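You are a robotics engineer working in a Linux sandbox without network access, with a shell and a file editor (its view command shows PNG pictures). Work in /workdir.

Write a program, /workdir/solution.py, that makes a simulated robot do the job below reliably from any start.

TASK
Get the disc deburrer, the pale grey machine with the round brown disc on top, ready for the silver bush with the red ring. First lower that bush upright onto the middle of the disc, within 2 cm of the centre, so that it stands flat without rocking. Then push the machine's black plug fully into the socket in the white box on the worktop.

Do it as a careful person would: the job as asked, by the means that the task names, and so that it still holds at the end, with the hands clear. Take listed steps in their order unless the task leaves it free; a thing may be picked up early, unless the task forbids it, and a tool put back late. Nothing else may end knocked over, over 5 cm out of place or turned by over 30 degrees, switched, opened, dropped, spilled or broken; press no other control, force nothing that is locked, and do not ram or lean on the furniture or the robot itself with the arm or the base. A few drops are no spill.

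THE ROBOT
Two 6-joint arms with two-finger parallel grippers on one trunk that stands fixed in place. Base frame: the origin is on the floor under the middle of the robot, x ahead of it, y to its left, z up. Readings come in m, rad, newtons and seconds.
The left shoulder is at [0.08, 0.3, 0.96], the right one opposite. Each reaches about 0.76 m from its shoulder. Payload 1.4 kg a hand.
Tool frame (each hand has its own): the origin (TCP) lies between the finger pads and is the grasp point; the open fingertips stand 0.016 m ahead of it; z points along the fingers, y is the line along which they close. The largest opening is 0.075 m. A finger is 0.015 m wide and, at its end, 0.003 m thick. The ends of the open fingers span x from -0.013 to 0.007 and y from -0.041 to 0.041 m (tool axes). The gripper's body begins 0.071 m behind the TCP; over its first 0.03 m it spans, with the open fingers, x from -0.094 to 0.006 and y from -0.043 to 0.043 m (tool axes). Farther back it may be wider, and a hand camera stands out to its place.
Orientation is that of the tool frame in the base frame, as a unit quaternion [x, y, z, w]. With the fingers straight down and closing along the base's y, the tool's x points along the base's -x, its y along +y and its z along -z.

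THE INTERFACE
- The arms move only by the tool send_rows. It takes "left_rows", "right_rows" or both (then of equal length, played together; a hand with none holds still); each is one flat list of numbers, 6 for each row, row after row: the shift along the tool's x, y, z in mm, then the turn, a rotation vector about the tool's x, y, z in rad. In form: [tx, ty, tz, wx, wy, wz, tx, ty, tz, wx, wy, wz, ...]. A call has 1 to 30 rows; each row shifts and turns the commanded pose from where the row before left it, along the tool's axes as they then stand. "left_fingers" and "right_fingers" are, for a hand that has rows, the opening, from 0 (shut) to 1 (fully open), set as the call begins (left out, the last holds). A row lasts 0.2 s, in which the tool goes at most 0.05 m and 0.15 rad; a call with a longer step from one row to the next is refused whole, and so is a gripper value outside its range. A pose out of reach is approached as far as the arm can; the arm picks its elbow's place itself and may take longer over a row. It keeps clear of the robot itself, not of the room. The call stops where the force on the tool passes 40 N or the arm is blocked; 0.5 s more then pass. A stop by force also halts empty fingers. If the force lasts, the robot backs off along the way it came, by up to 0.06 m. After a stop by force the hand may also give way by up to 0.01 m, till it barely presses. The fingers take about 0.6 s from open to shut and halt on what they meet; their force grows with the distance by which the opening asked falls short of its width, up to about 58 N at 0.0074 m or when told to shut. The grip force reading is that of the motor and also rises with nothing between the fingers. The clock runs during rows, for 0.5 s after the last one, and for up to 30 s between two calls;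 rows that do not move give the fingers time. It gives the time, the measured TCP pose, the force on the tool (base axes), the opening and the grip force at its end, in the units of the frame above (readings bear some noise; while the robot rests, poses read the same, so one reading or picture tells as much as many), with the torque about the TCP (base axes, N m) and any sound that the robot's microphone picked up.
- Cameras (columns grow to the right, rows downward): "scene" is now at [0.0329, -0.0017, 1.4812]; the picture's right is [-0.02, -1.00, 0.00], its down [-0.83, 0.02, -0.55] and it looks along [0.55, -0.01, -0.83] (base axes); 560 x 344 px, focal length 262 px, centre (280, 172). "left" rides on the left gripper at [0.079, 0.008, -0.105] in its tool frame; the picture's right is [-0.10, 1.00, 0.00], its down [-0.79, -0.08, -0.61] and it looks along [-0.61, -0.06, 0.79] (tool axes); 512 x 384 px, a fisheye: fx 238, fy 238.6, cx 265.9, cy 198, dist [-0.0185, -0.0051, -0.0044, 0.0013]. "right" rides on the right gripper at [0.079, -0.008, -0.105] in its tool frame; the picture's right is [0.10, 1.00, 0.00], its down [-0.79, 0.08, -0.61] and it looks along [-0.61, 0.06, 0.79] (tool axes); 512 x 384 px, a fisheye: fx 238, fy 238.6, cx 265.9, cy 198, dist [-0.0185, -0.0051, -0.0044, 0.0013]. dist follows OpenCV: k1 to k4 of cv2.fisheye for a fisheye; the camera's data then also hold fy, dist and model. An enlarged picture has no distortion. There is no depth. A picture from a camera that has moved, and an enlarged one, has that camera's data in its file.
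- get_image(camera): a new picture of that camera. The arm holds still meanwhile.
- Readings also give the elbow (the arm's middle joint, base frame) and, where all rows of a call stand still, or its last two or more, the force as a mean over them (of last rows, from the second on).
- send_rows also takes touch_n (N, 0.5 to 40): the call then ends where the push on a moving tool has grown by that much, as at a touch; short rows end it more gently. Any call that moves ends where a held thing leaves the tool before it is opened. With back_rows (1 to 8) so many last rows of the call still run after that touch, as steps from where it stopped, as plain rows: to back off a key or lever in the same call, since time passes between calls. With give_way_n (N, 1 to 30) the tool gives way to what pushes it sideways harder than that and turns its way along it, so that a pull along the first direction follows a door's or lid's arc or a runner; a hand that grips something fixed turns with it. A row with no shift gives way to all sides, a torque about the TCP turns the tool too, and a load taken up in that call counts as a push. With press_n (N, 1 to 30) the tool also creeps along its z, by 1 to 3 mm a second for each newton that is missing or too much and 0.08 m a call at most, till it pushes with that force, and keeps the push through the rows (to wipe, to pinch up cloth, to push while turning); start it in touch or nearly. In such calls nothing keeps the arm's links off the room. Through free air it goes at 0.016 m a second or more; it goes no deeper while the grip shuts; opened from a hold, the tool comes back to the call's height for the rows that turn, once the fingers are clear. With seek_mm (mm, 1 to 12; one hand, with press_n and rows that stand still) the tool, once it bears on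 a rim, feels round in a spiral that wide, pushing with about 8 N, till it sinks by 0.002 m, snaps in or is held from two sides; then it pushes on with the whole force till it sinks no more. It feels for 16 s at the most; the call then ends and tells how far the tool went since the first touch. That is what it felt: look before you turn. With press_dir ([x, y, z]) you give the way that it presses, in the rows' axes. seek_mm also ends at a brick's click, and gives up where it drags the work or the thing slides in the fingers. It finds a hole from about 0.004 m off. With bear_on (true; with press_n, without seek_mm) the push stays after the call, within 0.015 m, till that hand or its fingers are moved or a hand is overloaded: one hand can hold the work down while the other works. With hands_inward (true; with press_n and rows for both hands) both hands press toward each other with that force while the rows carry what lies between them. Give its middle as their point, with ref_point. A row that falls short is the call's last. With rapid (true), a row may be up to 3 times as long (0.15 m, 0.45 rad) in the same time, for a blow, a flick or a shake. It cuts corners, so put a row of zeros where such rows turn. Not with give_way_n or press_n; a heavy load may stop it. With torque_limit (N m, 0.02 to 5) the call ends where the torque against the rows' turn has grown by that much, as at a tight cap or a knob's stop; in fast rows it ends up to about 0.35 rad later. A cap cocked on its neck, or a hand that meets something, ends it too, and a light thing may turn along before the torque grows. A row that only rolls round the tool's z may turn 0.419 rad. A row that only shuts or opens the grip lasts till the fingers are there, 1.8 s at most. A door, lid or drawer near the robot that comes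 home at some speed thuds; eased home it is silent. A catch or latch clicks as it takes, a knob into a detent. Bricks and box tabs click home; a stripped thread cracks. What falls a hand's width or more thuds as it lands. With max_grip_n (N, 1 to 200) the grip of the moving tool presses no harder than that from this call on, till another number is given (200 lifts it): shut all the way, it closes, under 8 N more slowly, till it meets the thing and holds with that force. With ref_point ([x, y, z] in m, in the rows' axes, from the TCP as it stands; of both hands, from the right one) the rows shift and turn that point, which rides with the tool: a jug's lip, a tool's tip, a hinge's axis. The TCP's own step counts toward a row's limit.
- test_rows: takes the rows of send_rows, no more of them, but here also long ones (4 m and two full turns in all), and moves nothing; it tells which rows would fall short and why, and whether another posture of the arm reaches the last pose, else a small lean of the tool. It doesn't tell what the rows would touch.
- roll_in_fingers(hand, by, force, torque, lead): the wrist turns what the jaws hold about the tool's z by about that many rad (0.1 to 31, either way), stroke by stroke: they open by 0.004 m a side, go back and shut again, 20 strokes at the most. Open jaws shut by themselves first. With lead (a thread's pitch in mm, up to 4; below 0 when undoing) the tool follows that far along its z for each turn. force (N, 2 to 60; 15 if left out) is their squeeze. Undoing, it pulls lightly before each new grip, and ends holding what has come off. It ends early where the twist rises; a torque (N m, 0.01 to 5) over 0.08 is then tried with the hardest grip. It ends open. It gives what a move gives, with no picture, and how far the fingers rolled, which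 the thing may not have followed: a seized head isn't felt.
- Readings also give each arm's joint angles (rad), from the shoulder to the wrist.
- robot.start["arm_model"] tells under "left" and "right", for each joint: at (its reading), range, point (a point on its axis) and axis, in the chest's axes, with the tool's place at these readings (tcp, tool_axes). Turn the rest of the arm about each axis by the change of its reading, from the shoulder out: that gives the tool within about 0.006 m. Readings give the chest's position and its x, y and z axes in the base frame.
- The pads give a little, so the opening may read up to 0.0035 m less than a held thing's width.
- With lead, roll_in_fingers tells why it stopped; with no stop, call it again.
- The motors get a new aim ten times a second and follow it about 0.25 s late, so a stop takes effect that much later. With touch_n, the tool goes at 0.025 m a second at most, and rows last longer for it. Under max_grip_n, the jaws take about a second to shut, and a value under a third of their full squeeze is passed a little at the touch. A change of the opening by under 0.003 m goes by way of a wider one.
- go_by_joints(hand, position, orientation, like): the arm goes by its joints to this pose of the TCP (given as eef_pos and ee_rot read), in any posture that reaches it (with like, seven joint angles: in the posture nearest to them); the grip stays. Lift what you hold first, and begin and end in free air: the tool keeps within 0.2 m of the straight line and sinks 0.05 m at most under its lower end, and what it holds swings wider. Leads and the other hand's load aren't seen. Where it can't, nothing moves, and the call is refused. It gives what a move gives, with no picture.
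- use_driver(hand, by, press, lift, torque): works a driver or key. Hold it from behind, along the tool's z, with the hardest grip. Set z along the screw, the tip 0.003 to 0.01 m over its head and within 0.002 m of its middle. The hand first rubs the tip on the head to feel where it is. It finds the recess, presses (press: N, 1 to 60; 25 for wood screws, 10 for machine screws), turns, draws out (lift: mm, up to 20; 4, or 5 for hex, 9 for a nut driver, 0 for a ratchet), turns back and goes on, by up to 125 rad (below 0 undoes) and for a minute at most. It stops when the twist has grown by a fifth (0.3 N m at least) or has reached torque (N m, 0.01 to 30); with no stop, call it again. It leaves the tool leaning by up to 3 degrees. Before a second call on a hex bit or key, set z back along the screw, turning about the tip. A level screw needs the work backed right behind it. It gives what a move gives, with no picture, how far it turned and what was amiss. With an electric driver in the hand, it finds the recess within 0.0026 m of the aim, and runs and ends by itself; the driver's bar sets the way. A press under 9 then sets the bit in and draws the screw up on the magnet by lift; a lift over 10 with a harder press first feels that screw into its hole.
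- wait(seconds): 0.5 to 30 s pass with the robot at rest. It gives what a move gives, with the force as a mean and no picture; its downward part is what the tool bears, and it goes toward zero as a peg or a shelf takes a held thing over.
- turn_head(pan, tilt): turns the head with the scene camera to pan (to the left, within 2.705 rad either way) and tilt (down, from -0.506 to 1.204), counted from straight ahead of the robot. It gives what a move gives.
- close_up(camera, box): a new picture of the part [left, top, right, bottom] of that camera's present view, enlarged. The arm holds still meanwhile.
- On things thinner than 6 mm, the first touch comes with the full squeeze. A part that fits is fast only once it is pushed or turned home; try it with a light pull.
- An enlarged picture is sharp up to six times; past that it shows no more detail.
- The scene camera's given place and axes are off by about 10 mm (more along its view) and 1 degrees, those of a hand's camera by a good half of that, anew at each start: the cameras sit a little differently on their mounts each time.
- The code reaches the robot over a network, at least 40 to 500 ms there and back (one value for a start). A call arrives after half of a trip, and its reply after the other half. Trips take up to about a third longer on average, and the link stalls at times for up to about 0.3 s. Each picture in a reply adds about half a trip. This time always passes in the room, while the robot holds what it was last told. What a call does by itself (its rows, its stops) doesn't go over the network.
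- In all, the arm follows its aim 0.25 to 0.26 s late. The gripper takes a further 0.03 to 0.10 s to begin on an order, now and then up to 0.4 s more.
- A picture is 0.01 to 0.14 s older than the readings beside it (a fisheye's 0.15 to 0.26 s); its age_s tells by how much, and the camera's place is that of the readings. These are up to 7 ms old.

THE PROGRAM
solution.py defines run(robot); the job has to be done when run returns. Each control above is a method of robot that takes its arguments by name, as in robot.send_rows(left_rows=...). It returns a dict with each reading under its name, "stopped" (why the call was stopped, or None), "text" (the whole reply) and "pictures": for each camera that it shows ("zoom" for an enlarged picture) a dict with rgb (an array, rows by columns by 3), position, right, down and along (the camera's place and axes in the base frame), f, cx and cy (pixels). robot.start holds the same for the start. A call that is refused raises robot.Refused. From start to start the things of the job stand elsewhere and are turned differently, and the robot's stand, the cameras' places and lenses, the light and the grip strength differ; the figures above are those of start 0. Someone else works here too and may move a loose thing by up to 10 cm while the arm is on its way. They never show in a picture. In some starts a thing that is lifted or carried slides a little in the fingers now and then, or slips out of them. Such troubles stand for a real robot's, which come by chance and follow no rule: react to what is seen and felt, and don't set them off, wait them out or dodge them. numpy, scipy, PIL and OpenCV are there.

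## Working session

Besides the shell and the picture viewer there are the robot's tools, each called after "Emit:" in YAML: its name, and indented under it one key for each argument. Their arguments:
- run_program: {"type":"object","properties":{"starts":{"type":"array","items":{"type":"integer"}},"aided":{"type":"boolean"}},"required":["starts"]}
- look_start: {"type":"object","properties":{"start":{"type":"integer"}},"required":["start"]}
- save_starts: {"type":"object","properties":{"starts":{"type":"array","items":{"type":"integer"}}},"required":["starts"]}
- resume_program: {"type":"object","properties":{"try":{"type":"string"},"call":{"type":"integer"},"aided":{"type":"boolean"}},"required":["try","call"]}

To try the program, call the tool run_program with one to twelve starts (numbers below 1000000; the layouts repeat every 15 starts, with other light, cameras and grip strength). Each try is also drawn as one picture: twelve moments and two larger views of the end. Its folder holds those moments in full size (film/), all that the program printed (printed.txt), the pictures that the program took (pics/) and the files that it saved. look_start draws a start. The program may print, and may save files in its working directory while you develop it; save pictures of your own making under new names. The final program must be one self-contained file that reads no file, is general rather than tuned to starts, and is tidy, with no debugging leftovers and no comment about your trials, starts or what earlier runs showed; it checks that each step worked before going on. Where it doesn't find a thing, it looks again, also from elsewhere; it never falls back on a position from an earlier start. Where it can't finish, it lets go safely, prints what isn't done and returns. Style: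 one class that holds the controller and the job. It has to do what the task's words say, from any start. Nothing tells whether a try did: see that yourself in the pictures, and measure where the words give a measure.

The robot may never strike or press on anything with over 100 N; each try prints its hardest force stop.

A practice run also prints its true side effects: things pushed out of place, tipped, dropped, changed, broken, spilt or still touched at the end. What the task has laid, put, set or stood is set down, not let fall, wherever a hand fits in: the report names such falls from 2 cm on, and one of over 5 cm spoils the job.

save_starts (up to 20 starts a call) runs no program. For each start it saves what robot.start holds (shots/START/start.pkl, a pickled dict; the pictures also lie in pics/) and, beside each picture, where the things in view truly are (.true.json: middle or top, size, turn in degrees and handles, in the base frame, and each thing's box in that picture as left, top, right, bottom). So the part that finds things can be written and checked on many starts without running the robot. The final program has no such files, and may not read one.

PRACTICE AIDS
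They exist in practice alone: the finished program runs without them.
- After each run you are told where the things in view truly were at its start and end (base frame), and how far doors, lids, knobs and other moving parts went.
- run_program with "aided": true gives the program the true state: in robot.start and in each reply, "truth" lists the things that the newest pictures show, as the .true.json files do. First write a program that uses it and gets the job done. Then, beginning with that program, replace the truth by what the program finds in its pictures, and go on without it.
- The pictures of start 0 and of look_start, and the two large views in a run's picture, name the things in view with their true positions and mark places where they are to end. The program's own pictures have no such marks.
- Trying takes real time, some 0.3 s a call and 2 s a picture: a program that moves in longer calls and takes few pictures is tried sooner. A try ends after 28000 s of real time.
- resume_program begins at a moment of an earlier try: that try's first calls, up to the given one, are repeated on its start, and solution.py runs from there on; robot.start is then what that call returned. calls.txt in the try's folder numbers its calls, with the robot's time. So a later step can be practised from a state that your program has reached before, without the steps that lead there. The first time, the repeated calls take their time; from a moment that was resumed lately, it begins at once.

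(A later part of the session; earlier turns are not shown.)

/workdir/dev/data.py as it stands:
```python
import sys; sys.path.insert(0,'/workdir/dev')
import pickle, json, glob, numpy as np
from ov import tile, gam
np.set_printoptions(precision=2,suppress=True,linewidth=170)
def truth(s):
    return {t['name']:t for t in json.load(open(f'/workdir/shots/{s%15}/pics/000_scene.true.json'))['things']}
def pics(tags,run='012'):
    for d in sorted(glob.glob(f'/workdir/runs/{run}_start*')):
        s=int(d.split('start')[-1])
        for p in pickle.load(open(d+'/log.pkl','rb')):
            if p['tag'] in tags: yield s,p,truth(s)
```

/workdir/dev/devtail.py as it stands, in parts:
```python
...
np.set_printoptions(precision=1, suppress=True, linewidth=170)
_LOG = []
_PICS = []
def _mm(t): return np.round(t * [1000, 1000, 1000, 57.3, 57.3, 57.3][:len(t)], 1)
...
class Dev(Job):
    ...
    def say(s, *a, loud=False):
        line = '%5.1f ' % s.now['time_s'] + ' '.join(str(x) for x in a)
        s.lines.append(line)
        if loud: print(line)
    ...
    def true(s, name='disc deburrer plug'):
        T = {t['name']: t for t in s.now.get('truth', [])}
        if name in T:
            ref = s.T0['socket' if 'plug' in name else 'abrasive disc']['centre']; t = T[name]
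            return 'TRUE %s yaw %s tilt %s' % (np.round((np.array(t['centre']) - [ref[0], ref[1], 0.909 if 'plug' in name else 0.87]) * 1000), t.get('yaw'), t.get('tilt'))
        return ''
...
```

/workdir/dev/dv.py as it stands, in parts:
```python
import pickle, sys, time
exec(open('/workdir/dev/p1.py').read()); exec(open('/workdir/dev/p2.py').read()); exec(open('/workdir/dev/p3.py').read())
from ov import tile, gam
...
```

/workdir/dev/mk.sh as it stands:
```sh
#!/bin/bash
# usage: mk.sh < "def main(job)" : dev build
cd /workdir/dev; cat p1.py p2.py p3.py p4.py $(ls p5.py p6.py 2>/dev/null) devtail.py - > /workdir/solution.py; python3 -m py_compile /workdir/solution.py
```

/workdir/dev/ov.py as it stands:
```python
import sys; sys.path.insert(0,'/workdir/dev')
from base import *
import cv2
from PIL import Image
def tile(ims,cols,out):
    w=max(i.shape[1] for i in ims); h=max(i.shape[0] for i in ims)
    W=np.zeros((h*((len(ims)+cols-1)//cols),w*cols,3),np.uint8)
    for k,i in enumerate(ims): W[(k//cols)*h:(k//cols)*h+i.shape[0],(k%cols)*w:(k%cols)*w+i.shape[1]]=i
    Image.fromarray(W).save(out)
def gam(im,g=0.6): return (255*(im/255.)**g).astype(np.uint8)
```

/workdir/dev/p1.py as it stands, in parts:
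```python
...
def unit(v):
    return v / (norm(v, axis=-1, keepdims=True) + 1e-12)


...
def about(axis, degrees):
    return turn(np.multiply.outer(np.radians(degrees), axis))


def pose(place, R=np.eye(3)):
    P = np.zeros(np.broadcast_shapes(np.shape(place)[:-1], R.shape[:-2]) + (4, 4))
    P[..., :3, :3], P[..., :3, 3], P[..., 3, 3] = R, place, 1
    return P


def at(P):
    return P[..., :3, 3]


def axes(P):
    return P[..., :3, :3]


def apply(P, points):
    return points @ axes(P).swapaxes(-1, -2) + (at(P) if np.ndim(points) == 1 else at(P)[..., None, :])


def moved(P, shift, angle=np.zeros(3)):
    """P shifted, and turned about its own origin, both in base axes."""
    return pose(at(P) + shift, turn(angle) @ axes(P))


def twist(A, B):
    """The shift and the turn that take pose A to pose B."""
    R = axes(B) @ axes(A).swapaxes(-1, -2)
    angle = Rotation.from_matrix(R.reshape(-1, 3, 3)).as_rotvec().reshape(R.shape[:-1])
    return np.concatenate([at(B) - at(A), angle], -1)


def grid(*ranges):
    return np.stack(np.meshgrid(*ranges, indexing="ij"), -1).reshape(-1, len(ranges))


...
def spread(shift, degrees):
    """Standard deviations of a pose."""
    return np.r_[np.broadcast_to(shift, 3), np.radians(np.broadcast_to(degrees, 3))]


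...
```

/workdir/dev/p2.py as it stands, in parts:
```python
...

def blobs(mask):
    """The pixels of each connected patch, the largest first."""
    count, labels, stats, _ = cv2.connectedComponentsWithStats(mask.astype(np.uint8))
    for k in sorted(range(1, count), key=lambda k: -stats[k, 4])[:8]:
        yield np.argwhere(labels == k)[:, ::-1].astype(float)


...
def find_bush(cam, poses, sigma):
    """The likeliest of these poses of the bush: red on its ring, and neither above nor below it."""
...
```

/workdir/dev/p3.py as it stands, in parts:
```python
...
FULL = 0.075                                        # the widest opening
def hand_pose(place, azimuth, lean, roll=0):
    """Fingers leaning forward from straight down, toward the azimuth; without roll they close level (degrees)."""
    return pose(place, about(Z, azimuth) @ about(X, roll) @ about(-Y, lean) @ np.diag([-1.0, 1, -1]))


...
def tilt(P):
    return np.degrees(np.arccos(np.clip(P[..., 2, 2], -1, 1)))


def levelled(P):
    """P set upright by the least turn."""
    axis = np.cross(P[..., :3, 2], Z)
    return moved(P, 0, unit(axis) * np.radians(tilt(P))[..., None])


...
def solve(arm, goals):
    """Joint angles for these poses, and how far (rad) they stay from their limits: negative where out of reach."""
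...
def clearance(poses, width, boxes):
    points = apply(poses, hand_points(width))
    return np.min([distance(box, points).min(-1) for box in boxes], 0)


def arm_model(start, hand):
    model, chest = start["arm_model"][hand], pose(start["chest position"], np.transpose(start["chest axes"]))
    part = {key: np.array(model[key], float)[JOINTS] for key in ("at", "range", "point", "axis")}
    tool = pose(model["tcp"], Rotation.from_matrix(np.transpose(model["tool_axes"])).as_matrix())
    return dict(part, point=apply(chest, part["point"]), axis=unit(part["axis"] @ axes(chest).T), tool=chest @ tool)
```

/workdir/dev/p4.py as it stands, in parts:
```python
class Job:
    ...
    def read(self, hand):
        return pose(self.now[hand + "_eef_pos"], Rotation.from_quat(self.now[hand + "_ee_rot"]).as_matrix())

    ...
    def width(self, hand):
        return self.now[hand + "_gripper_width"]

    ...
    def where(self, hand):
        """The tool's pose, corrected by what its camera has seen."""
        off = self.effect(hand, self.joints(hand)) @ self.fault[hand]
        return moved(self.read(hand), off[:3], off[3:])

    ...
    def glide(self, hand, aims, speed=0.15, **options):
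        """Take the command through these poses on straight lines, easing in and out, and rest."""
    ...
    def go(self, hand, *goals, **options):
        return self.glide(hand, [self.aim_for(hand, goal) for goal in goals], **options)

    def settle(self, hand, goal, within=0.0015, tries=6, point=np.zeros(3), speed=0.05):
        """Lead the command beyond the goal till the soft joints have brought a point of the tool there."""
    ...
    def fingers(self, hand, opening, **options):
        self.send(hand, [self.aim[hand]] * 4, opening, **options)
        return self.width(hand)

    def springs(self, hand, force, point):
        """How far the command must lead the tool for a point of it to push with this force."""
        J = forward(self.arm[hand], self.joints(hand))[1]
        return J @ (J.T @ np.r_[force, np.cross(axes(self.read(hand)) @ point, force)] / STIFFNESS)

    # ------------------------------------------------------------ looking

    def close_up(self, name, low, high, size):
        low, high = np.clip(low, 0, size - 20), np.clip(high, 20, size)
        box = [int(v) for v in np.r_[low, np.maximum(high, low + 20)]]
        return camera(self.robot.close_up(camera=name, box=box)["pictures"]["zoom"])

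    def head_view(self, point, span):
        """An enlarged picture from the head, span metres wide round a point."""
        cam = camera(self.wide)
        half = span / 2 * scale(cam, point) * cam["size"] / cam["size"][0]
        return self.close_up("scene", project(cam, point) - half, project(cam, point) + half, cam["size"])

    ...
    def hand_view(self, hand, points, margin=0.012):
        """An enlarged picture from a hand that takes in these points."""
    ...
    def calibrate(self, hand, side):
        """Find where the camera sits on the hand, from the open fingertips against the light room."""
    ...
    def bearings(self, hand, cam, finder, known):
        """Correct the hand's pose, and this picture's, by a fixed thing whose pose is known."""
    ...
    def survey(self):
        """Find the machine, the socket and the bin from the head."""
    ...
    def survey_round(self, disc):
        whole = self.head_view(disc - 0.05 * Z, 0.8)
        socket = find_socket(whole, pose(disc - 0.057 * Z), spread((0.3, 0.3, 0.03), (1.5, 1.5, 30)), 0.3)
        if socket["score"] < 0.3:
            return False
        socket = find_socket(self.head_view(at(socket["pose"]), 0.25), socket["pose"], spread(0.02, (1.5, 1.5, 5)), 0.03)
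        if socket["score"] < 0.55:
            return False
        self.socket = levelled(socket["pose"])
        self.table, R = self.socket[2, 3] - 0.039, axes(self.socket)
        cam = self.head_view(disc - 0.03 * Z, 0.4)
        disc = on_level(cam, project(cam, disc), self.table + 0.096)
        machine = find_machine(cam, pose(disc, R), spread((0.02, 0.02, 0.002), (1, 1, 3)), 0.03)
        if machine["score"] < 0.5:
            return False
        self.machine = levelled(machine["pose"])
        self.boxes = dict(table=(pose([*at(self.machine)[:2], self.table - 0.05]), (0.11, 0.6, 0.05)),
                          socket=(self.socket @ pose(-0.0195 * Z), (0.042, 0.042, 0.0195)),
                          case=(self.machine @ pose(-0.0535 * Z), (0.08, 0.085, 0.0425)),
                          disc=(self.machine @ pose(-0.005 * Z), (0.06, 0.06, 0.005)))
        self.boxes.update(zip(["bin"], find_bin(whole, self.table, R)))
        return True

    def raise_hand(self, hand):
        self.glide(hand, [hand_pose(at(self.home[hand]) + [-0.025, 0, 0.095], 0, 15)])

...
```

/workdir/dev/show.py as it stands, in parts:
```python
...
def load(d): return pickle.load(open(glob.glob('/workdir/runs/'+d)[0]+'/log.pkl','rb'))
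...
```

```bash
cd /workdir/dev; cat > t_reach_b.py <<'E'
exec(open('/workdir/dev/dv.py').read())
arm=arm_model(pickle.load(open('../shots/0/start.pkl','rb')),'left')
AZ=np.arange(-70,50,10); LE=np.arange(0,85,5)
def boxes(D):
    return [(pose(np.r_[D[0],D[1],0.9125]),(0.08,0.085,0.0425)),(pose(np.r_[D[0],D[1],0.961]),(0.06,0.06,0.005)),
     (pose(np.r_[D[0]+0.043,D[1]+0.26,0.915]),(0.095,0.06,0.045)),
     (pose(np.r_[D[0]+0.4-0.107,D[1],0.85]),(0.4,0.6,0.02))]
def row(place,D,w,need=0.008,ms=0.15):
    g=grid(AZ,LE); P=hand_pose(place,g[:,0],g[:,1])
    ok=(np.minimum(solve(arm,P)[1],solve(arm,moved(P,0.04*Z))[1])>ms)
    cl=clearance(P,w,boxes(D))
    ok=(ok&(cl>need)).reshape(len(AZ),-1)
    return ' '.join('%2d-%2d'%(LE[o].min(),LE[o].max()) if o.any() else '  .  ' for o in ok)
print(' '*30,' '.join('%5d'%a for a in AZ))
for s in range(15):
    T=truth(s); D=np.array(T['abrasive disc']['centre']); B=np.array(T['red-ringed short bush']['centre'])
    print('%2d D %.3f %6.3f b %4d %4d  '%(s,D[0],D[1],(B-D)[0]*1000,(B-D)[1]*1000),row(np.r_[B[:2],0.92],D,0.055))
    print(' '*30,row(np.r_[D[:2],1.016],D,0.05))
E
python3 t_reach_b.py
```

```text
                                 -70   -60   -50   -40   -30   -20   -10     0    10    20    30    40
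 0 D 0.597  0.000 b  -84  123   20-55 20-80 30-80 40-80   .     .     .     .     .     .     .     .  
                               65-80 60-75 60-80 55-75 55-80 55-80 55-80 60-80 65-80 75-80 80-80   .  
 1 D 0.647  0.000 b  -85  149     .   40-80 25-80 25-80 25-80 25-80 25-80 25-80 25-80 30-80 30-80   .  
                               80-80 70-75 70-80 65-75 65-80 65-80 65-80 70-80 75-80 80-80   .     .  
 2 D 0.597  0.000 b  -38  120   50-50   .     .     .     .     .     .     .     .     .     .     .  
                               65-80 60-75 60-80 55-75 55-80 55-80 55-80 60-80 65-80 75-80 80-80   .  
 3 D 0.597  0.050 b  -81  156     .     .   30-80 15-80 30-80 20-80 40-80 40-80 30-80 25-80 20-80 20-35
                               65-80 60-75 55-80 50-75 50-80 50-80 50-80 55-80 60-80 65-80 75-80   .  
 4 D 0.597  0.050 b  -81  147   20-25 20-20 15-80 25-80 25-80 15-80 15-80 15-80 30-80 20-80 15-80 20-25
                               65-80 60-75 55-80 50-75 50-80 50-80 50-80 55-80 60-80 65-80 75-80   .  
 5 D 0.647  0.000 b  -85  119   35-65 30-80 30-80 40-80   .     .     .     .     .     .     .     .  
                               80-80 70-75 70-80 65-75 65-80 65-80 65-80 70-80 75-80 80-80   .     .  
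 6 D 0.597  0.000 b  -20  139     .     .     .     .     .     .     .     .     .     .     .     .  
                               65-80 60-75 60-80 55-75 55-80 55-80 55-80 60-80 65-80 75-80 80-80   .  
 7 D 0.597  0.000 b  -40  136   30-35 30-30   .     .     .   45-80 45-80   .     .     .     .     .  
                               65-80 60-75 60-80 55-75 55-80 55-80 55-80 60-80 65-80 75-80 80-80   .  
 8 D 0.547  0.000 b  -62  130   30-40   .     .   55-80 65-80 70-80   .     .     .     .     .     .  
                               55-80 50-75 50-80 45-75 45-80 45-80 50-80 50-80 55-80 65-80 75-80   .  
 9 D 0.597 -0.100 b  -55  129   35-40   .     .   65-65 65-80 75-80   .     .     .     .     .     .  
                               75-80 70-75 70-80 65-75 65-80 70-80 70-80 75-80   .     .     .     .  
10 D 0.547 -0.050 b  -23  127     .     .     .     .     .     .     .     .     .     .     .     .  
                               60-80 55-75 55-80 50-75 50-80 55-80 55-80 60-80 65-80 75-80   .     .  
11 D 0.597  0.000 b  -85  219     .     .     .     .     .   55-60 40-80 35-80 40-80 45-80   .     .  
                               65-80 60-75 60-80 55-75 55-80 55-80 55-80 60-80 65-80 75-80 80-80   .  
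12 D 0.597  0.000 b  -72  120   25-50 40-50   .     .     .     .     .     .     .     .     .     .  
                               65-80 60-75 60-80 55-75 55-80 55-80 55-80 60-80 65-80 75-80 80-80   .  
13 D 0.647 -0.050 b  -79  148     .     .   35-80 30-80 30-80 30-80 30-80 30-80 35-80 35-80 60-60   .  
                                 .   75-75 75-80 70-75 70-80 70-80 75-80 80-80   .     .     .     .  
14 D 0.547  0.000 b  -47  163     .     .     .     .     .     .     .     .     .     .     .     .  
                               55-80 50-75 50-80 45-75 45-80 45-80 50-80 50-80 55-80 65-80 75-80   .  
```

```bash
cd /workdir/dev; cat > t_reach_b.py <<'E'
exec(open('/workdir/dev/dv.py').read())
arm=arm_model(pickle.load(open('../shots/0/start.pkl','rb')),'left')
AZ=np.arange(-80,50,4); LE=np.arange(20,85,5)
def boxes(D):
    return [(pose(np.r_[D[0],D[1],0.9125]),(0.08,0.085,0.0425)),(pose(np.r_[D[0],D[1],0.961]),(0.06,0.06,0.005)),
     (pose(np.r_[D[0]+0.043,D[1]+0.26,0.915]),(0.095,0.06,0.045)),
     (pose(np.r_[D[0]+0.4-0.107,D[1],0.85]),(0.4,0.6,0.02))]
def row(place,D,w):
    g=grid(AZ,LE); P=hand_pose(place,g[:,0],g[:,1])@pose([0,0,-0.004])
    q,sl=solve(arm,P); sl=np.minimum(sl,solve(arm,moved(P,0.02*Z))[1])
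    cl=clearance(P,w,boxes(D))
    return sl.reshape(len(AZ),-1),cl.reshape(len(AZ),-1)
print(' '*28,' '.join('%6d'%a for a in LE))
for s in range(15):
    T=truth(s); D=np.array(T['abrasive disc']['centre']); B=np.array(T['red-ringed short bush']['centre'])
    sl,cl=row(np.r_[B[:2],0.921],D,0.044); cl=np.where(sl>0.12,cl,-0.099)
    print('%2d D %.3f %6.3f b %4d %4d'%(s,D[0],D[1],(B-D)[0]*1000,(B-D)[1]*1000),' '.join('%3d%3d'%(cl[:,k].max()*1000,AZ[cl[:,k].argmax()]) for k in range(len(LE))))
    sl,cl=row(np.r_[D[:2],1.017],D,0.044)
    print(' '*28,' '.join('%6.2f'%sl[:,k].max() if sl[:,k].max()>0 else '     .' for k in range(len(LE))))
print(arm['range'])
E
python3 t_reach_b.py
```

```text
                                 20     25     30     35     40     45     50     55     60     65     70     75     80
 0 D 0.597  0.000 b  -84  123  13-68  18-72  21-72  24-76  22-80  21-56  22-56  22-56  21-56  21-56  21-56  21-56  22-56
                                  .      .      .      .      .      .   0.17   0.54   0.76   0.93   1.07   1.19   1.14
 1 D 0.647  0.000 b  -85  149 -99-80  20-20  23 20  23 16  26  8  27  4  28  0  30 -4  31 -8  32 -8  33 -8  33-12  33  0
                                  .      .      .      .      .      .      .      .   0.25   0.56   0.76   0.90   1.02
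 2 D 0.597  0.000 b  -38  120 -99-80  -2 -8   2-72   5-72   6-68  10-68   7-68   5-40   6-36   7-36   7-36   7-36   7-36
                                  .      .      .      .      .      .   0.17   0.54   0.76   0.93   1.07   1.19   1.14
 3 D 0.597  0.050 b  -81  156  23 48  23 48  20 28  23 24  26 20  29 20  29 16  29 16  28 16  28 16  28 16  29 20  30 20
                                  .      .      .      .      .   0.08   0.51   0.75   0.93   1.08   1.21   1.26   1.10
 4 D 0.597  0.050 b  -81  147  22-80  20-16  21-16  23-12  24-16  25  4  26 -4  27 -4  28 -8  30-12  31-12  32-12  32 -8
                                  .      .      .      .      .   0.08   0.51   0.75   0.93   1.08   1.21   1.26   1.10
 5 D 0.647  0.000 b  -85  119 -99-80  10-56  19-72  21-72  23-76  21-60  21-60  21-60  22-60  21-60  21-60  21-60  20-56
                                  .      .      .      .      .      .      .      .   0.25   0.56   0.76   0.90   1.02
 6 D 0.597  0.000 b  -20  139 -99-80  13 -8  13 -4  12 -4  11 -4  11 -4  11 -8  13 -8  13 -8  12 -8  11 -4  12 -4  13 -8
                                  .      .      .      .      .      .   0.17   0.54   0.76   0.93   1.07   1.19   1.14
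 7 D 0.597  0.000 b  -40  136  11 -8  12 -8  16-68  13-12  14-12  15-12  16-16  16-16  16-12  16-12  17-16  18-16  18-12
                                  .      .      .      .      .      .   0.17   0.54   0.76   0.93   1.07   1.19   1.14
 8 D 0.547  0.000 b  -62  130   9-80  14-80  17-76  19-76  14-76  11-44  13-40  15-40  17-40  17-36  17-36  17-36  17-40
                                  .      .      .      .      .   0.45   0.70   0.90   1.06   1.19   1.32   1.23   1.07
 9 D 0.597 -0.100 b  -55  129 -99-80 -99-80   8-64  14-72  14-76  10-76  11-40  13-36  15-36  16-36  15-32  15-36  16-36
                                  .      .      .      .      .      .      .      .      .   0.44   0.66   0.83   0.95
10 D 0.547 -0.050 b  -23  127   3 -4  10-80   6-64   7-64  10-60   6-64   7-20   9-20  10-20  11-20  12-20  11-16  12-16
                                  .      .      .      .      .      .   0.43   0.69   0.88   1.03   1.16   1.26   1.11
11 D 0.597  0.000 b  -85  219   1  4   5  0   9  0  14  0  17  0  20  0  21  0  21  0  21  0  21  0  21  0  21  0  21  0
                                  .      .      .      .      .      .   0.17   0.54   0.76   0.93   1.07   1.19   1.14
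12 D 0.597  0.000 b  -72  120   8-76  11-80  13-80  16-80  18-80  18-80  12-56  12-56  12-56  12-56  12-56  12-56  12-56
                                  .      .      .      .      .      .   0.17   0.54   0.76   0.93   1.07   1.19   1.14
13 D 0.647 -0.050 b  -79  148 -99-80 -99-80  21-20  21-24  22-12  23  4  25  4  26  0  28 -4  29 -4  30 -4  30 -4  30 -8
                                  .      .      .      .      .      .      .      .      .   0.20   0.52   0.71   0.85
14 D 0.547  0.000 b  -47  163   7-80   4-80   4 48   6 48   9 48  10 48   6 36   6 32   7 28   7 24   8 24   8 24   8 24
                                  .      .      .      .      .   0.45   0.70   0.90   1.06   1.19   1.32   1.23   1.07
[[-2.58  3.02]
 [-1.54  2.06]
 [ 0.03  3.05]
 [-1.54  1.54]
 [ 0.03  3.11]
 [-2.06  2.06]]
```

```bash
cd /workdir/dev; python3 - <<'E'
s=open('p4.py').read()
s=s.replace('''    # ------------------------------------------------------------ looking
''','''    def strain(self, hand, poses, opening, rise=0.03):
        """How near these poses, and those a little higher, come to the arm's limits and to the things; 1 is too near."""
        arm = dict(self.arm[hand], at=self.arm[hand]["at"] - self.fault[hand][:6])
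        slack = np.minimum(*[solve(arm, moved(poses, up * Z - self.fault[hand][6:]))[1] for up in (0, rise)])
        gap = clearance(poses, opening, self.boxes.values())
        return np.exp((0.05 - np.maximum(slack, -1)) / 0.12) + np.exp((0.002 - gap) / 0.005)

    # ------------------------------------------------------------ looking

    def surface(self, centre, span, step):
        """Points on whatever is uppermost, within span of a centre."""
        offsets = np.arange(-span, span + step / 2, step)
        points = grid(centre[0] + offsets, centre[1] + offsets, [self.table])
        for P, half in self.boxes.values():
            over = (np.abs(apply(inv(P), points)[:, :2]) < half[:2]).all(1)
            points[over, 2] = np.maximum(points[over, 2], P[2, 3] + half[2])
        return points
''')
s=s.replace('''table=(pose([*at(self.machine)[:2], self.table - 0.05]), (0.11, 0.6, 0.05)),''','''table=(self.machine @ pose([0.28, 0, -0.146]), (0.4, 0.6, 0.05)),''')
open('p4.py','w').write(s)
E
cat > p5.py <<'E'

    # ------------------------------------------------------------ the bush (left hand)

    def machine_bearings(self):
        corners = apply(self.machine, grid((-0.08, 0.08), (-0.085, 0.085), (-0.06, 0)))
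        return self.bearings("left", self.hand_view("left", corners, 0.02), find_machine, self.machine)

    def bush_in(self, cam, centre, span):
        """The bush where it stands within span of a centre, or None."""
        cam["screens"] = [self.boxes[name] for name in ("case", "bin") if name in self.boxes]
        found = find_bush(cam, pose(self.surface(centre, span, 0.002)), spread((0.01, 0.01, 0.003), 2))
        return found["pose"] if found["score"] > 0.45 else None

    def bush_from_head(self):
        for side in (0.1, 0, 0.25, -0.15):
            centre = at(self.machine) + [-0.03, side, -0.06]
            bush = self.bush_in(self.head_view(centre, 0.45), centre, 0.2)
            if bush is not None:
                return bush

    def bush_at_hand(self, expected, span, degrees):
        """The bush as the left camera sees it, near an expected pose, or None."""
        cam = self.hand_view("left", apply(expected, np.outer((0, 0.057), Z)), 0.025 + span)
        offsets, turns = np.linspace(-span, span, 13), np.radians(np.linspace(-degrees, degrees, 7))
        neck = moved(expected @ pose(NECK * Z), grid(offsets, offsets, offsets)[:, None], np.outer(turns, self.where("left")[:3, 1]))
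        found = find_bush(cam, (neck @ pose(-NECK * Z)).reshape(-1, 4, 4), spread(0.006, 3))
        return found["pose"] if found["score"] > 0.45 else None

    def plan_bush(self, bush):
        """The hand's pose on the bush's neck from which it also reaches the disc."""
        azimuth, lean = np.arange(-80, 51, 5)[:, None], np.arange(35, 81, 5)
        grips, ends = [hand_pose(at(P) + NECK * Z, azimuth, lean) @ pose(-0.003 * Z) for P in (bush, self.machine)]
        cost = self.strain("left", grips, 0.045, 0.12) + self.strain("left", ends, 0.045).min(0)
        cost += (azimuth / 250) ** 2 + (lean / 200) ** 2
        self.say('plan bush', np.round(cost.min(), 2), azimuth[cost.argmin() // len(lean)], lean[cost.argmin() % len(lean)], loud=True)
        return grips.reshape(-1, 4, 4)[cost.argmin()]

    def take_bush(self, bush):
        """Grip the bush by its neck. Tells whether the fingers hold it."""
        grip = self.plan_bush(bush)
        high = max(0.05, self.table + 0.17 - grip[2, 3])
        self.go("left", moved(grip, high * Z), opening=0.045)
        for rise, span in ((0.035, 0.012), (0, 0.008)):
            self.go("left", moved(grip, rise * Z), speed=0.08)
            self.settle("left", moved(grip, rise * Z), 0.002, 4)
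            self.tag = 'rise %g' % rise
            seen = self.bush_at_hand(bush, span, 3)
            if seen is None:
                return False
            shift = apply(seen, NECK * Z) - apply(bush, NECK * Z)
            self.say('bush shift', _mm(shift), 'tilt %.1f' % tilt(seen), self.true(BUSH))
            bush, grip = moved(bush, shift), moved(grip, shift)
        self.settle("left", grip)
        self.bush_held = inv(self.where("left")) @ bush
        return 0.019 < self.fingers("left", 0, max_grip_n=40) < 0.037

    def set_bush(self):
        """Carry the held bush over the machine and lower it onto the middle of the disc."""
        here = self.where("left")
        bush = here @ self.bush_held
        if not self.go("left", moved(here, (self.machine[2, 3] + 0.03 - bush[2, 3]) * Z), speed=0.1):
            return False
        turns = np.arange(-100, 101, 5)
        for gap in (0.025, 0.012):
            self.tag = 'held %g' % gap
            bush = self.bush_at_hand(self.where("left") @ self.bush_held, 0.01, 20)
            if bush is None:
                return False
            self.say('in hand', _mm(twist(self.where('left') @ self.bush_held, bush)), self.width('left'), self.true(BUSH))
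            self.bush_held = inv(self.where("left")) @ bush
            ends = pose(at(self.machine), about(Z, turns) @ axes(levelled(bush))) @ inv(self.bush_held)
            end = ends[np.argmin(self.strain("left", ends, FULL) + (turns / 300) ** 2)]
            if not self.go("left", moved(end, 0.03 * Z), speed=0.1):
                return False
            self.settle("left", moved(end, gap * Z), 0.003, 3)
            self.machine_bearings()
            turns = np.zeros(1)
        self.settle("left", moved(end, 0.004 * Z), 0.002, 4)
        self.say('low', self.true(BUSH), self.now['left_ft_force'])
        for _ in range(6):
            before = self.where("left")[2, 3]
            if not self.glide("left", [moved(self.aim["left"], -0.005 * Z)], 0.02):
                return False
            self.say('down', _mm(twist(end, self.where('left'))), self.now['left_ft_force'])
            if before - self.where("left")[2, 3] < 0.001 and before < end[2, 3] + 0.004:
                break
        self.tag = 'down'; self.bush_at_hand(self.where("left") @ self.bush_held, 0.01, 20); self.say('down', self.true(BUSH))
        self.fingers("left", FULL)
        return True

    def let_go(self, hand, opening, rise):
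        """Open the fingers and lift them clear."""
        self.fingers(hand, opening)
        self.go(hand, moved(self.where(hand), rise * Z - 0.015 * unit(self.where(hand)[:3, 2] * [1, 1, 0])), speed=0.08)

    def stand_bush(self):
        self.calibrate("left", 1)
        for _ in range(6):
            self.go("left", hand_pose(at(self.machine) + [-0.18, 0.2, 0.1], -20, 45))
            self.tag = 'first'
            self.machine_bearings()
            bush = self.bush_from_head()
            if bush is None:
                raise RuntimeError("the bush is not to be seen")
            self.say('bush from head', _mm(at(bush) - at(self.machine)), self.true(BUSH), loud=True)
            if norm(at(bush) - at(self.machine)) < 0.012 and tilt(bush) < 8:
                self.boxes["bush"] = (bush @ pose(0.029 * Z), (0.018, 0.018, 0.029))
                return
            if self.take_bush(bush) and self.set_bush():
                self.go("left", self.where("left") @ pose(-0.05 * Z), speed=0.08)
            else:
                self.say('failed', self.width('left'), self.true(BUSH), loud=True)
                self.let_go("left", 0.045, 0.11)
        raise RuntimeError("the bush does not stand on the middle of the disc")
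E
python3 - <<'E'
s=open('/workdir/dev/p2.py').read()
if 'NECK' not in s:
    s=s.replace("\n\n\ndef blobs(","\nNECK = 0.051    # where the bush is held, above its foot\n\n\ndef blobs(",1)
open('/workdir/dev/p2.py','w').write(s)
s=open('/workdir/dev/devtail.py').read()
if 'BUSH' not in s: s=s.replace("_LOG = []","_LOG = []\nBUSH = 'red-ringed short bush'")
open('/workdir/dev/devtail.py','w').write(s)
E
cat > exp2.py <<'E'
def main(job):
    job.survey(); job.raise_hand('left'); job.stand_bush()
E
bash mk.sh < exp2.py
```

```text
(no output)
```

Emit:
run_program:
  starts: [0,10,13]
  aided: true

```text
start 0: the program ran to its end; ended at 61 s after 44 calls; force stops 0; side effects: none; picture: runs/014_start0/film.png
truly, at the start (base frame, m): red-ringed short bush middle [0.512, 0.123, 0.899], turned 118.0 degrees; abrasive disc middle [0.597, 0.0, 0.961], turned to 0.0 degrees (shut 0.0, open 360.0); disc deburrer plug middle [0.632, -0.117, 0.891], turned -1.0 degrees; socket middle [0.557, -0.147, 0.898], turned 90.0 degrees; reject bin middle [0.64, 0.26, 0.915], turned 90.0 degrees; disc deburrer cord middle [0.642, -0.142, 0.889]; suction head middle [0.595, -0.53, 0.89], turned 90.0 degrees; vent button middle [0.595, -0.53, 0.922], slid to -0.0 (shut 0.0, open 0.003); machined bush middle [0.8, -0.142, 0.902], turned 90.0 degrees; finished part carrier middle [0.8, -0.11, 0.876], turned 90.0 degrees
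truly, at the end (base frame, m): red-ringed short bush middle [0.6, 0.002, 0.995], turned 134.0 degrees; abrasive disc middle [0.597, 0.0, 0.961], turned to 0.0 degrees (shut 0.0, open 360.0); disc deburrer plug middle [0.632, -0.117, 0.891], turned -1.0 degrees; socket middle [0.557, -0.147, 0.898], turned 90.0 degrees; reject bin middle [0.64, 0.26, 0.915], turned 90.0 degrees; disc deburrer cord middle [0.642, -0.142, 0.889]; suction head middle [0.595, -0.53, 0.89], turned 90.0 degrees; vent button middle [0.595, -0.53, 0.922], slid to -0.0 (shut 0.0, open 0.003); machined bush middle [0.8, -0.142, 0.902], turned 90.0 degrees; finished part carrier middle [0.8, -0.11, 0.876], turned 90.0 degrees
truly, parts that move: abrasive disc turns from 0 (shut) to 360 (open) degrees: 0 at the start, 0 to 0 on the way, 0 at the end; vent button slides from 0 (shut) to 3 (open) mm: -0 at the start, -0 to -0 on the way, -0 at the end
 11.8 bush from head [-87.  122.2 -96.2] TRUE [-85. 123.  29.] yaw 118.0 tilt 0
 11.8 plan bush 0.16 [-55] 60
 60.0 bush from head [ 3.8  1.4 -0.5] TRUE [  3.   2. 125.] yaw 134.0 tilt 0

start 10: the program crashed; ended at 89 s after 59 calls; force stops 0; side effects: bush tipped; red-ringed short bush was let fall 4 cm into its place; picture: runs/014_start10/film.png
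truly, at the start (base frame, m): red-ringed short bush middle [0.524, 0.077, 0.899], turned 143.0 degrees; abrasive disc middle [0.547, -0.05, 0.961], turned to 0.0 degrees (shut 0.0, open 360.0); disc deburrer plug middle [0.599, -0.232, 0.891], turned 114.0 degrees; socket middle [0.507, -0.197, 0.898], turned 90.0 degrees; disc deburrer cord middle [0.617, -0.189, 0.887]; reject bin middle [0.59, 0.21, 0.915], turned 90.0 degrees; suction head middle [0.545, -0.58, 0.89], turned 90.0 degrees; vent button middle [0.545, -0.58, 0.922], slid to -0.0 (shut 0.0, open 0.003); machined bush middle [0.75, -0.192, 0.902], turned 90.0 degrees; finished part carrier middle [0.75, -0.16, 0.876], turned 90.0 degrees; square cover plate middle [0.826, -0.36, 0.871], turned 86.0 degrees; machined bush middle [0.818, -0.192, 0.902], turned 90.0 degrees
truly, at the end (base frame, m): red-ringed short bush middle [0.567, 0.072, 0.888], turned 92.0 degrees; abrasive disc middle [0.547, -0.05, 0.961], turned to 0.0 degrees (shut 0.0, open 360.0); disc deburrer plug middle [0.599, -0.232, 0.891], turned 114.0 degrees; socket middle [0.507, -0.197, 0.898], turned 90.0 degrees; disc deburrer cord middle [0.617, -0.189, 0.887]; reject bin middle [0.59, 0.21, 0.915], turned 90.0 degrees; suction head middle [0.545, -0.58, 0.89], turned 90.0 degrees; vent button middle [0.545, -0.58, 0.922], slid to -0.0 (shut 0.0, open 0.003); machined bush middle [0.75, -0.192, 0.902], turned 90.0 degrees; finished part carrier middle [0.75, -0.16, 0.876], turned 90.0 degrees; square cover plate middle [0.826, -0.36, 0.871], turned 86.0 degrees; machined bush middle [0.818, -0.192, 0.902], turned 90.0 degrees
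truly, parts that move: abrasive disc turns from 0 (shut) to 360 (open) degrees: 0 at the start, 0 to 0 on the way, 0 at the end; vent button slides from 0 (shut) to 3 (open) mm: -0 at the start, -0 to -0 on the way, -0 at the end
 11.0 bush from head [-26.1 126.  -96.3] TRUE [-23. 127.  29.] yaw 143.0 tilt 0
 11.0 plan bush 0.29 [-20] 75
 28.6 SEND left False stopped in row 11 (left hand): the held thing left the tool; the commanded pose is now the measured one ['stopped in row 11 (left hand): the held thing left the tool; the commanded pose is now the measured one']
 28.6 failed 0.0 TRUE [-25. 124.  29.] yaw 134.0 tilt 0
 36.0 bush from head [-28.2 123.  -96.4] TRUE [-25. 124.  29.] yaw 134.0 tilt 0
 36.0 plan bush 0.39 [-25] 70
 52.7 SEND left False stopped in row 11 (left hand): the held thing left the tool; the commanded pose is now the measured one ['stopped in row 11 (left hand): the held thing left the tool; the commanded pose is now the measured one']
 52.7 failed 0.0 TRUE [-25. 120.  29.] yaw 133.0 tilt 0
 60.5 bush from head [-27.  118.9 -96.5] TRUE [-25. 120.  29.] yaw 133.0 tilt 0
 60.5 plan bush 0.59 [-50] 55
 79.0 SEND left False stopped in row 11 (left hand): the held thing left the tool; the commanded pose is now the measured one ['stopped in row 11 (left hand): the held thing left the tool; the commanded pose is now the measured one']
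 79.0 failed 0.0 TRUE [ 20. 122.  18.] yaw 92.0 tilt 90
Traceback (most recent call last):
  File "solution.py", line 886, in run
    main(job)
    ~~~~^^^^^
  File "solution.py", line 890, in main
    job.survey(); job.raise_hand('left'); job.stand_bush()
                                          ~~~~~~~~~~~~~~^^
  File "solution.py", line 808, in stand_bush
    raise RuntimeError("the bush is not to be seen")
RuntimeError: the bush is not to be seen

start 13: the program ran to its end; ended at 61 s after 46 calls; force stops 0; side effects: none; picture: runs/014_start13/film.png
truly, at the start (base frame, m): red-ringed short bush middle [0.568, 0.098, 0.899], turned 152.0 degrees; abrasive disc middle [0.647, -0.05, 0.961], turned to 0.0 degrees (shut 0.0, open 360.0); disc deburrer plug middle [0.713, -0.201, 0.891], turned 3.0 degrees; socket middle [0.607, -0.197, 0.898], turned 90.0 degrees; reject bin middle [0.69, 0.21, 0.915], turned 90.0 degrees; suction head middle [0.645, -0.58, 0.89], turned 90.0 degrees; vent button middle [0.645, -0.58, 0.922], slid to -0.0 (shut 0.0, open 0.003)
truly, at the end (base frame, m): red-ringed short bush middle [0.648, -0.052, 0.995], turned 131.0 degrees; abrasive disc middle [0.647, -0.05, 0.961], turned to -0.1 degrees (shut 0.0, open 360.0); disc deburrer plug middle [0.713, -0.201, 0.891], turned 3.0 degrees; socket middle [0.607, -0.197, 0.898], turned 90.0 degrees; reject bin middle [0.69, 0.21, 0.915], turned 90.0 degrees; disc deburrer cord middle [0.709, -0.199, 0.887]; suction head middle [0.645, -0.58, 0.89], turned 90.0 degrees; vent button middle [0.645, -0.58, 0.922], slid to -0.0 (shut 0.0, open 0.003)
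truly, parts that move: abrasive disc turns from 0 (shut) to 360 (open) degrees: 0 at the start, -0.1 to 0 on the way, -0.1 at the end; vent button slides from 0 (shut) to 3 (open) mm: -0 at the start, -0 to -0 on the way, -0 at the end
 11.2 bush from head [-81.4 145.1 -97. ] TRUE [-79. 148.  29.] yaw 152.0 tilt 0
 11.2 plan bush 0.16 [-10] 70
 59.9 bush from head [ 1.9 -2.  -0.5] TRUE [  1.  -2. 125.] yaw 131.0 tilt 0
```

```bash
cd /workdir/runs; cat 014_start0/lines.txt; cat 014_start10/lines.txt; sed -n 8,26p 014_start10/calls.txt | cut -c1-200; cd ../dev; python3 show.py 320 '014_start0@3:' '014_start10@3:7'
```

```text
 11.8 bearings left True 0.82 1.00 [ 6.9 23.6 11.2 -1.8  1.5  2.1]
 11.8 bush from head [-87.  122.2 -96.2] TRUE [-85. 123.  29.] yaw 118.0 tilt 0
 11.8 plan bush 0.16 [-55] 60
 20.0 settle left True 1 [ 0.9 -0.  -0.9 -0.1 -0.2  0. ] lead [-2.1 -2.1 -5.8 -0.1  0.5 -0.7]
 20.0 bush shift [6.5 3.5 4.1] tilt 0.9 TRUE [-85. 123.  29.] yaw 118.0 tilt 0
 23.3 settle left True 1 [ 0.5 -0.6  0.2 -0.1 -0.4  0.1] lead [-0.2  1.7 -6.1  0.2  0.8 -0.1]
 23.3 bush shift [0.2 2.4 0.5] tilt 1.2 TRUE [-85. 123.  29.] yaw 118.0 tilt 0
 27.6 settle left True 3 [-0.7 -0.7 -1.   0.1  0.4 -0.3] lead [ 2.9  1.9  0.6 -0.1 -0.4  0.1]
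 32.8 in hand [-0.7  0.1  0.1 -0.9 -0.4  0.2] 0.0251 TRUE [-88. 124. 133.] yaw 118.0 tilt 3
 38.1 settle left True 1 [ 0.2  0.2  2.5  0.1  0.1 -0.1] lead [ 3.9 -3.3  2.9 -0.7 -1.1  0.2]
 38.1 bearings left True 0.65 0.95 [-4.2 -6.8 -6.1 -0.1  0.5 -0.9]
 38.1 in hand [-0.7 -0.1 -0.1 -0.2  0.5 -0.1] 0.0251 TRUE [ -5.  -7. 146.] yaw 134.0 tilt 1
 42.2 settle left True 1 [ 0.9  1.4 -0.3  0.5  0.6  0.3] lead [ 4.5  0.4 10.5 -1.  -2.3 -0.2]
 42.2 bearings left True 0.66 1.00 [-1.3 -3.2 -0.6 -0.1 -0.2 -0.6]
 47.8 settle left True 4 [-0.1  0.5  0.8  0.1 -0.   0.2] lead [ 3.2 -0.9 21.2 -1.5 -2.2  0.1]
 47.8 low TRUE [  1.   3. 130.] yaw 134.0 tilt 1 [-0.7, 0.3, -2.6]
 49.2 down [0.1 0.8 4.3 0.  0.  0.2] [4.7, -2.0, -0.8]
 50.6 down [0.5 1.  0.  0.1 0.2 0.3] [5.1, -1.3, 0.7]
 52.0 down [ 1.9  0.1 -0.4 -0.3 -0.7  0.3] [6.6, -2.8, 2.3]
 52.0 down TRUE [  3.   1. 125.] yaw 134.0 tilt 0
 60.0 bearings left False 0.30 1.00 [0. 0. 0. 0. 0. 0.]
 60.0 bush from head [ 3.8  1.4 -0.5] TRUE [  3.   2. 125.] yaw 134.0 tilt 0
 11.0 bearings left True 0.83 1.00 [ 3.8  8.2  8.8  0.2 -3.1 -1.7]
 11.0 bush from head [-26.1 126.  -96.3] TRUE [-23. 127.  29.] yaw 143.0 tilt 0
 11.0 plan bush 0.29 [-20] 75
 18.5 settle left True 1 [ 0.3  0.8 -0.2 -0.2 -0.1  0.2] lead [-1.3  0.2 -6.   0.9  0.5 -0. ]
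 18.5 bush shift [ 4.8 -0.5  2.7] tilt 0.3 TRUE [-23. 127.  29.] yaw 143.0 tilt 0
 21.8 settle left True 1 [ 0.  -0.6 -0.8 -0.3  0.  -0.1] lead [-0.4  1.9 -5.3  0.6  0.3  0.1]
 21.8 bush shift [ 0.9  2.1 -0.3] tilt 1.7 TRUE [-23. 127.  29.] yaw 143.0 tilt 0
 23.5 settle left True 1 [-0.1 -0.5 -0.3  0.2 -0.2  0. ] lead [-0.3  2.4 -5.   0.3  0.4  0.2]
 28.6 SEND left False stopped in row 11 (left hand): the held thing left the tool; the commanded pose is now the measured one ['stopped in row 11 (left hand): the held thing left the tool; the commanded pose is now the measured one']
 28.6 failed 0.0 TRUE [-25. 124.  29.] yaw 134.0 tilt 0
 36.0 bearings left True 0.81 1.00 [ 0.2 -0.4 -0.2  0.   0.  -0.2]
 36.0 bush from head [-28.2 123.  -96.4] TRUE [-25. 124.  29.] yaw 134.0 tilt 0
 36.0 plan bush 0.39 [-25] 70
 43.5 settle left True 1 [ 0.3 -0.6 -0.8 -0.3 -0.2 -0. ] lead [ 0.1  1.7 -3.1  0.5 -0.  -0.1]
 43.5 bush shift [5.4 1.3 2.6] tilt 0.5 TRUE [-25. 124.  29.] yaw 134.0 tilt 0
 46.6 settle left True 1 [ 0.1 -1.   0.7 -0.1  0.  -0. ] lead [ 0.   1.9 -3.5  0.2  0.2 -0.2]
 46.6 bush shift [-0.  -0.1 -0.4] tilt 2.2 TRUE [-25. 124.  29.] yaw 134.0 tilt 0
 46.6 settle left True 0 [ 0.1 -0.9  1.1 -0.1  0.  -0. ] lead [ 0.   1.9 -3.5  0.2  0.2 -0.2]
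 52.7 SEND left False stopped in row 11 (left hand): the held thing left the tool; the commanded pose is now the measured one ['stopped in row 11 (left hand): the held thing left the tool; the commanded pose is now the measured one']
 52.7 failed 0.0 TRUE [-25. 120.  29.] yaw 133.0 tilt 0
 60.5 bearings left True 0.81 1.00 [-0.   0.3 -0.1 -0.   0.  -0.1]
 60.5 bush from head [-27.  118.9 -96.5] TRUE [-25. 120.  29.] yaw 133.0 tilt 0
 60.5 plan bush 0.59 [-50] 55
 70.1 settle left True 3 [ 1.  -0.3 -1.6 -0.1 -0.2 -0.1] lead [ 1.5  0.2  2.2 -0.1 -0.1 -0.3]
 70.1 bush shift [3.6 1.8 3. ] tilt 0.4 TRUE [-25. 120.  29.] yaw 133.0 tilt 0
 73.4 settle left True 1 [-0.  -0.1 -0.4 -0.1  0.1  0.1] lead [ 0.9  0.1 -4.5  0.3  0.2 -0.2]
 73.4 bush shift [-0.4  0.4  0.5] tilt 1.1 TRUE [-25. 120.  29.] yaw 133.0 tilt 0
 73.4 settle left True 0 [ 0.4 -0.5 -0.9 -0.1  0.1  0.1] lead [ 0.9  0.1 -4.5  0.3  0.2 -0.2]
 79.0 SEND left False stopped in row 11 (left hand): the held thing left the tool; the commanded pose is now the measured one ['stopped in row 11 (left hand): the held thing left the tool; the commanded pose is now the measured one']
 79.0 failed 0.0 TRUE [ 20. 122.  18.] yaw 92.0 tilt 90
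 86.8 bearings left True 0.81 1.00 [ 0.2  0.3  0.1 -0.  -0.  -0. ]
8 8.4 s close_up
9 11.0 s send_rows
10 11.2 s close_up
11 11.9 s close_up
12 14.9 s send_rows
13 17.4 s send_rows
14 18.5 s send_rows
15 18.8 s close_up
16 20.6 s send_rows
17 21.8 s send_rows
18 22.0 s close_up
19 23.5 s send_rows
20 25.8 s send_rows
21 28.6 s send_rows
22 30.2 s send_rows
23 33.4 s send_rows
24 36.0 s send_rows
25 36.3 s close_up
26 36.9 s close_up
```

View /workdir/dev/t.png

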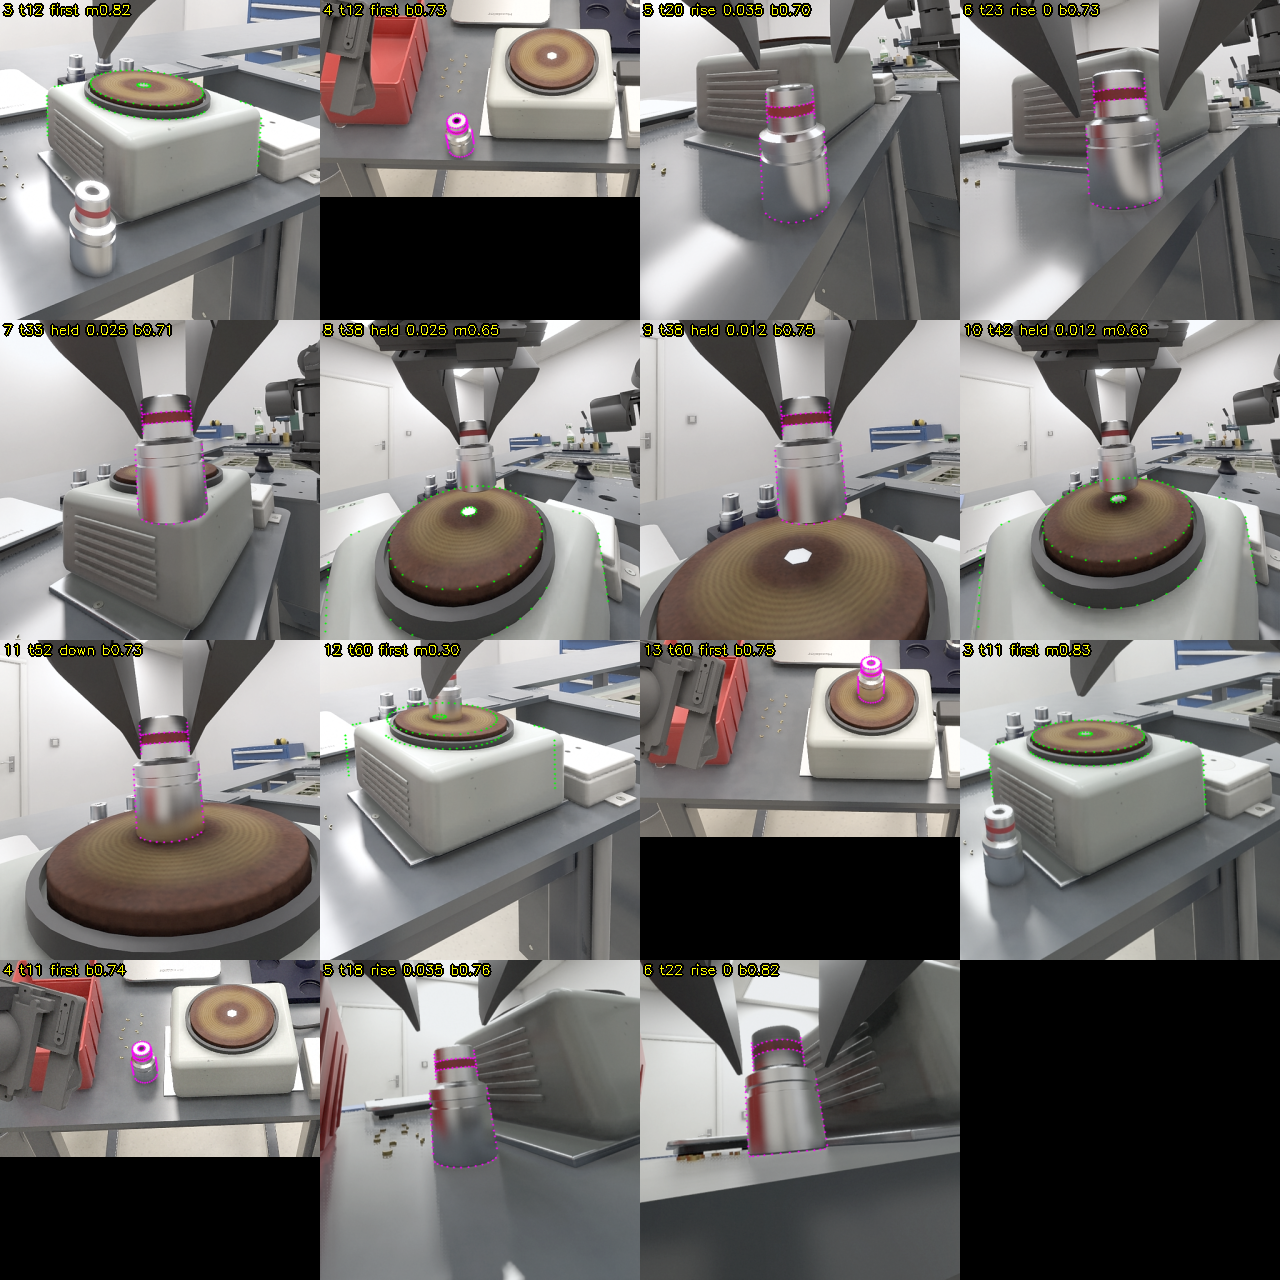

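```bash
cd /workdir; cat > solution.py <<'E'
import numpy as np
from scipy.spatial.transform import Rotation as R
def run(robot):
    r=robot.start
    def show(r):
        t=[t for t in r.get('truth',[]) if 'red-r' in t['name']]
        print(r['time_s'],np.round(r['left_eef_pos'],4),r['left_gripper_width'],r['left_gripper_force'],r['left_ft_force'],r['stopped'],[(x['centre'],x['tilt']) for x in t])
    show(r)
    for k in range(14):
        up=R.from_quat(r['left_ee_rot']).inv().apply([0,0,1.])*4
        r=robot.send_rows(left_rows=[*up,0,0,0]*2); show(r)
        if r['stopped']: print(r['text'][-600:]); break
E
```

```text
(no output)
```

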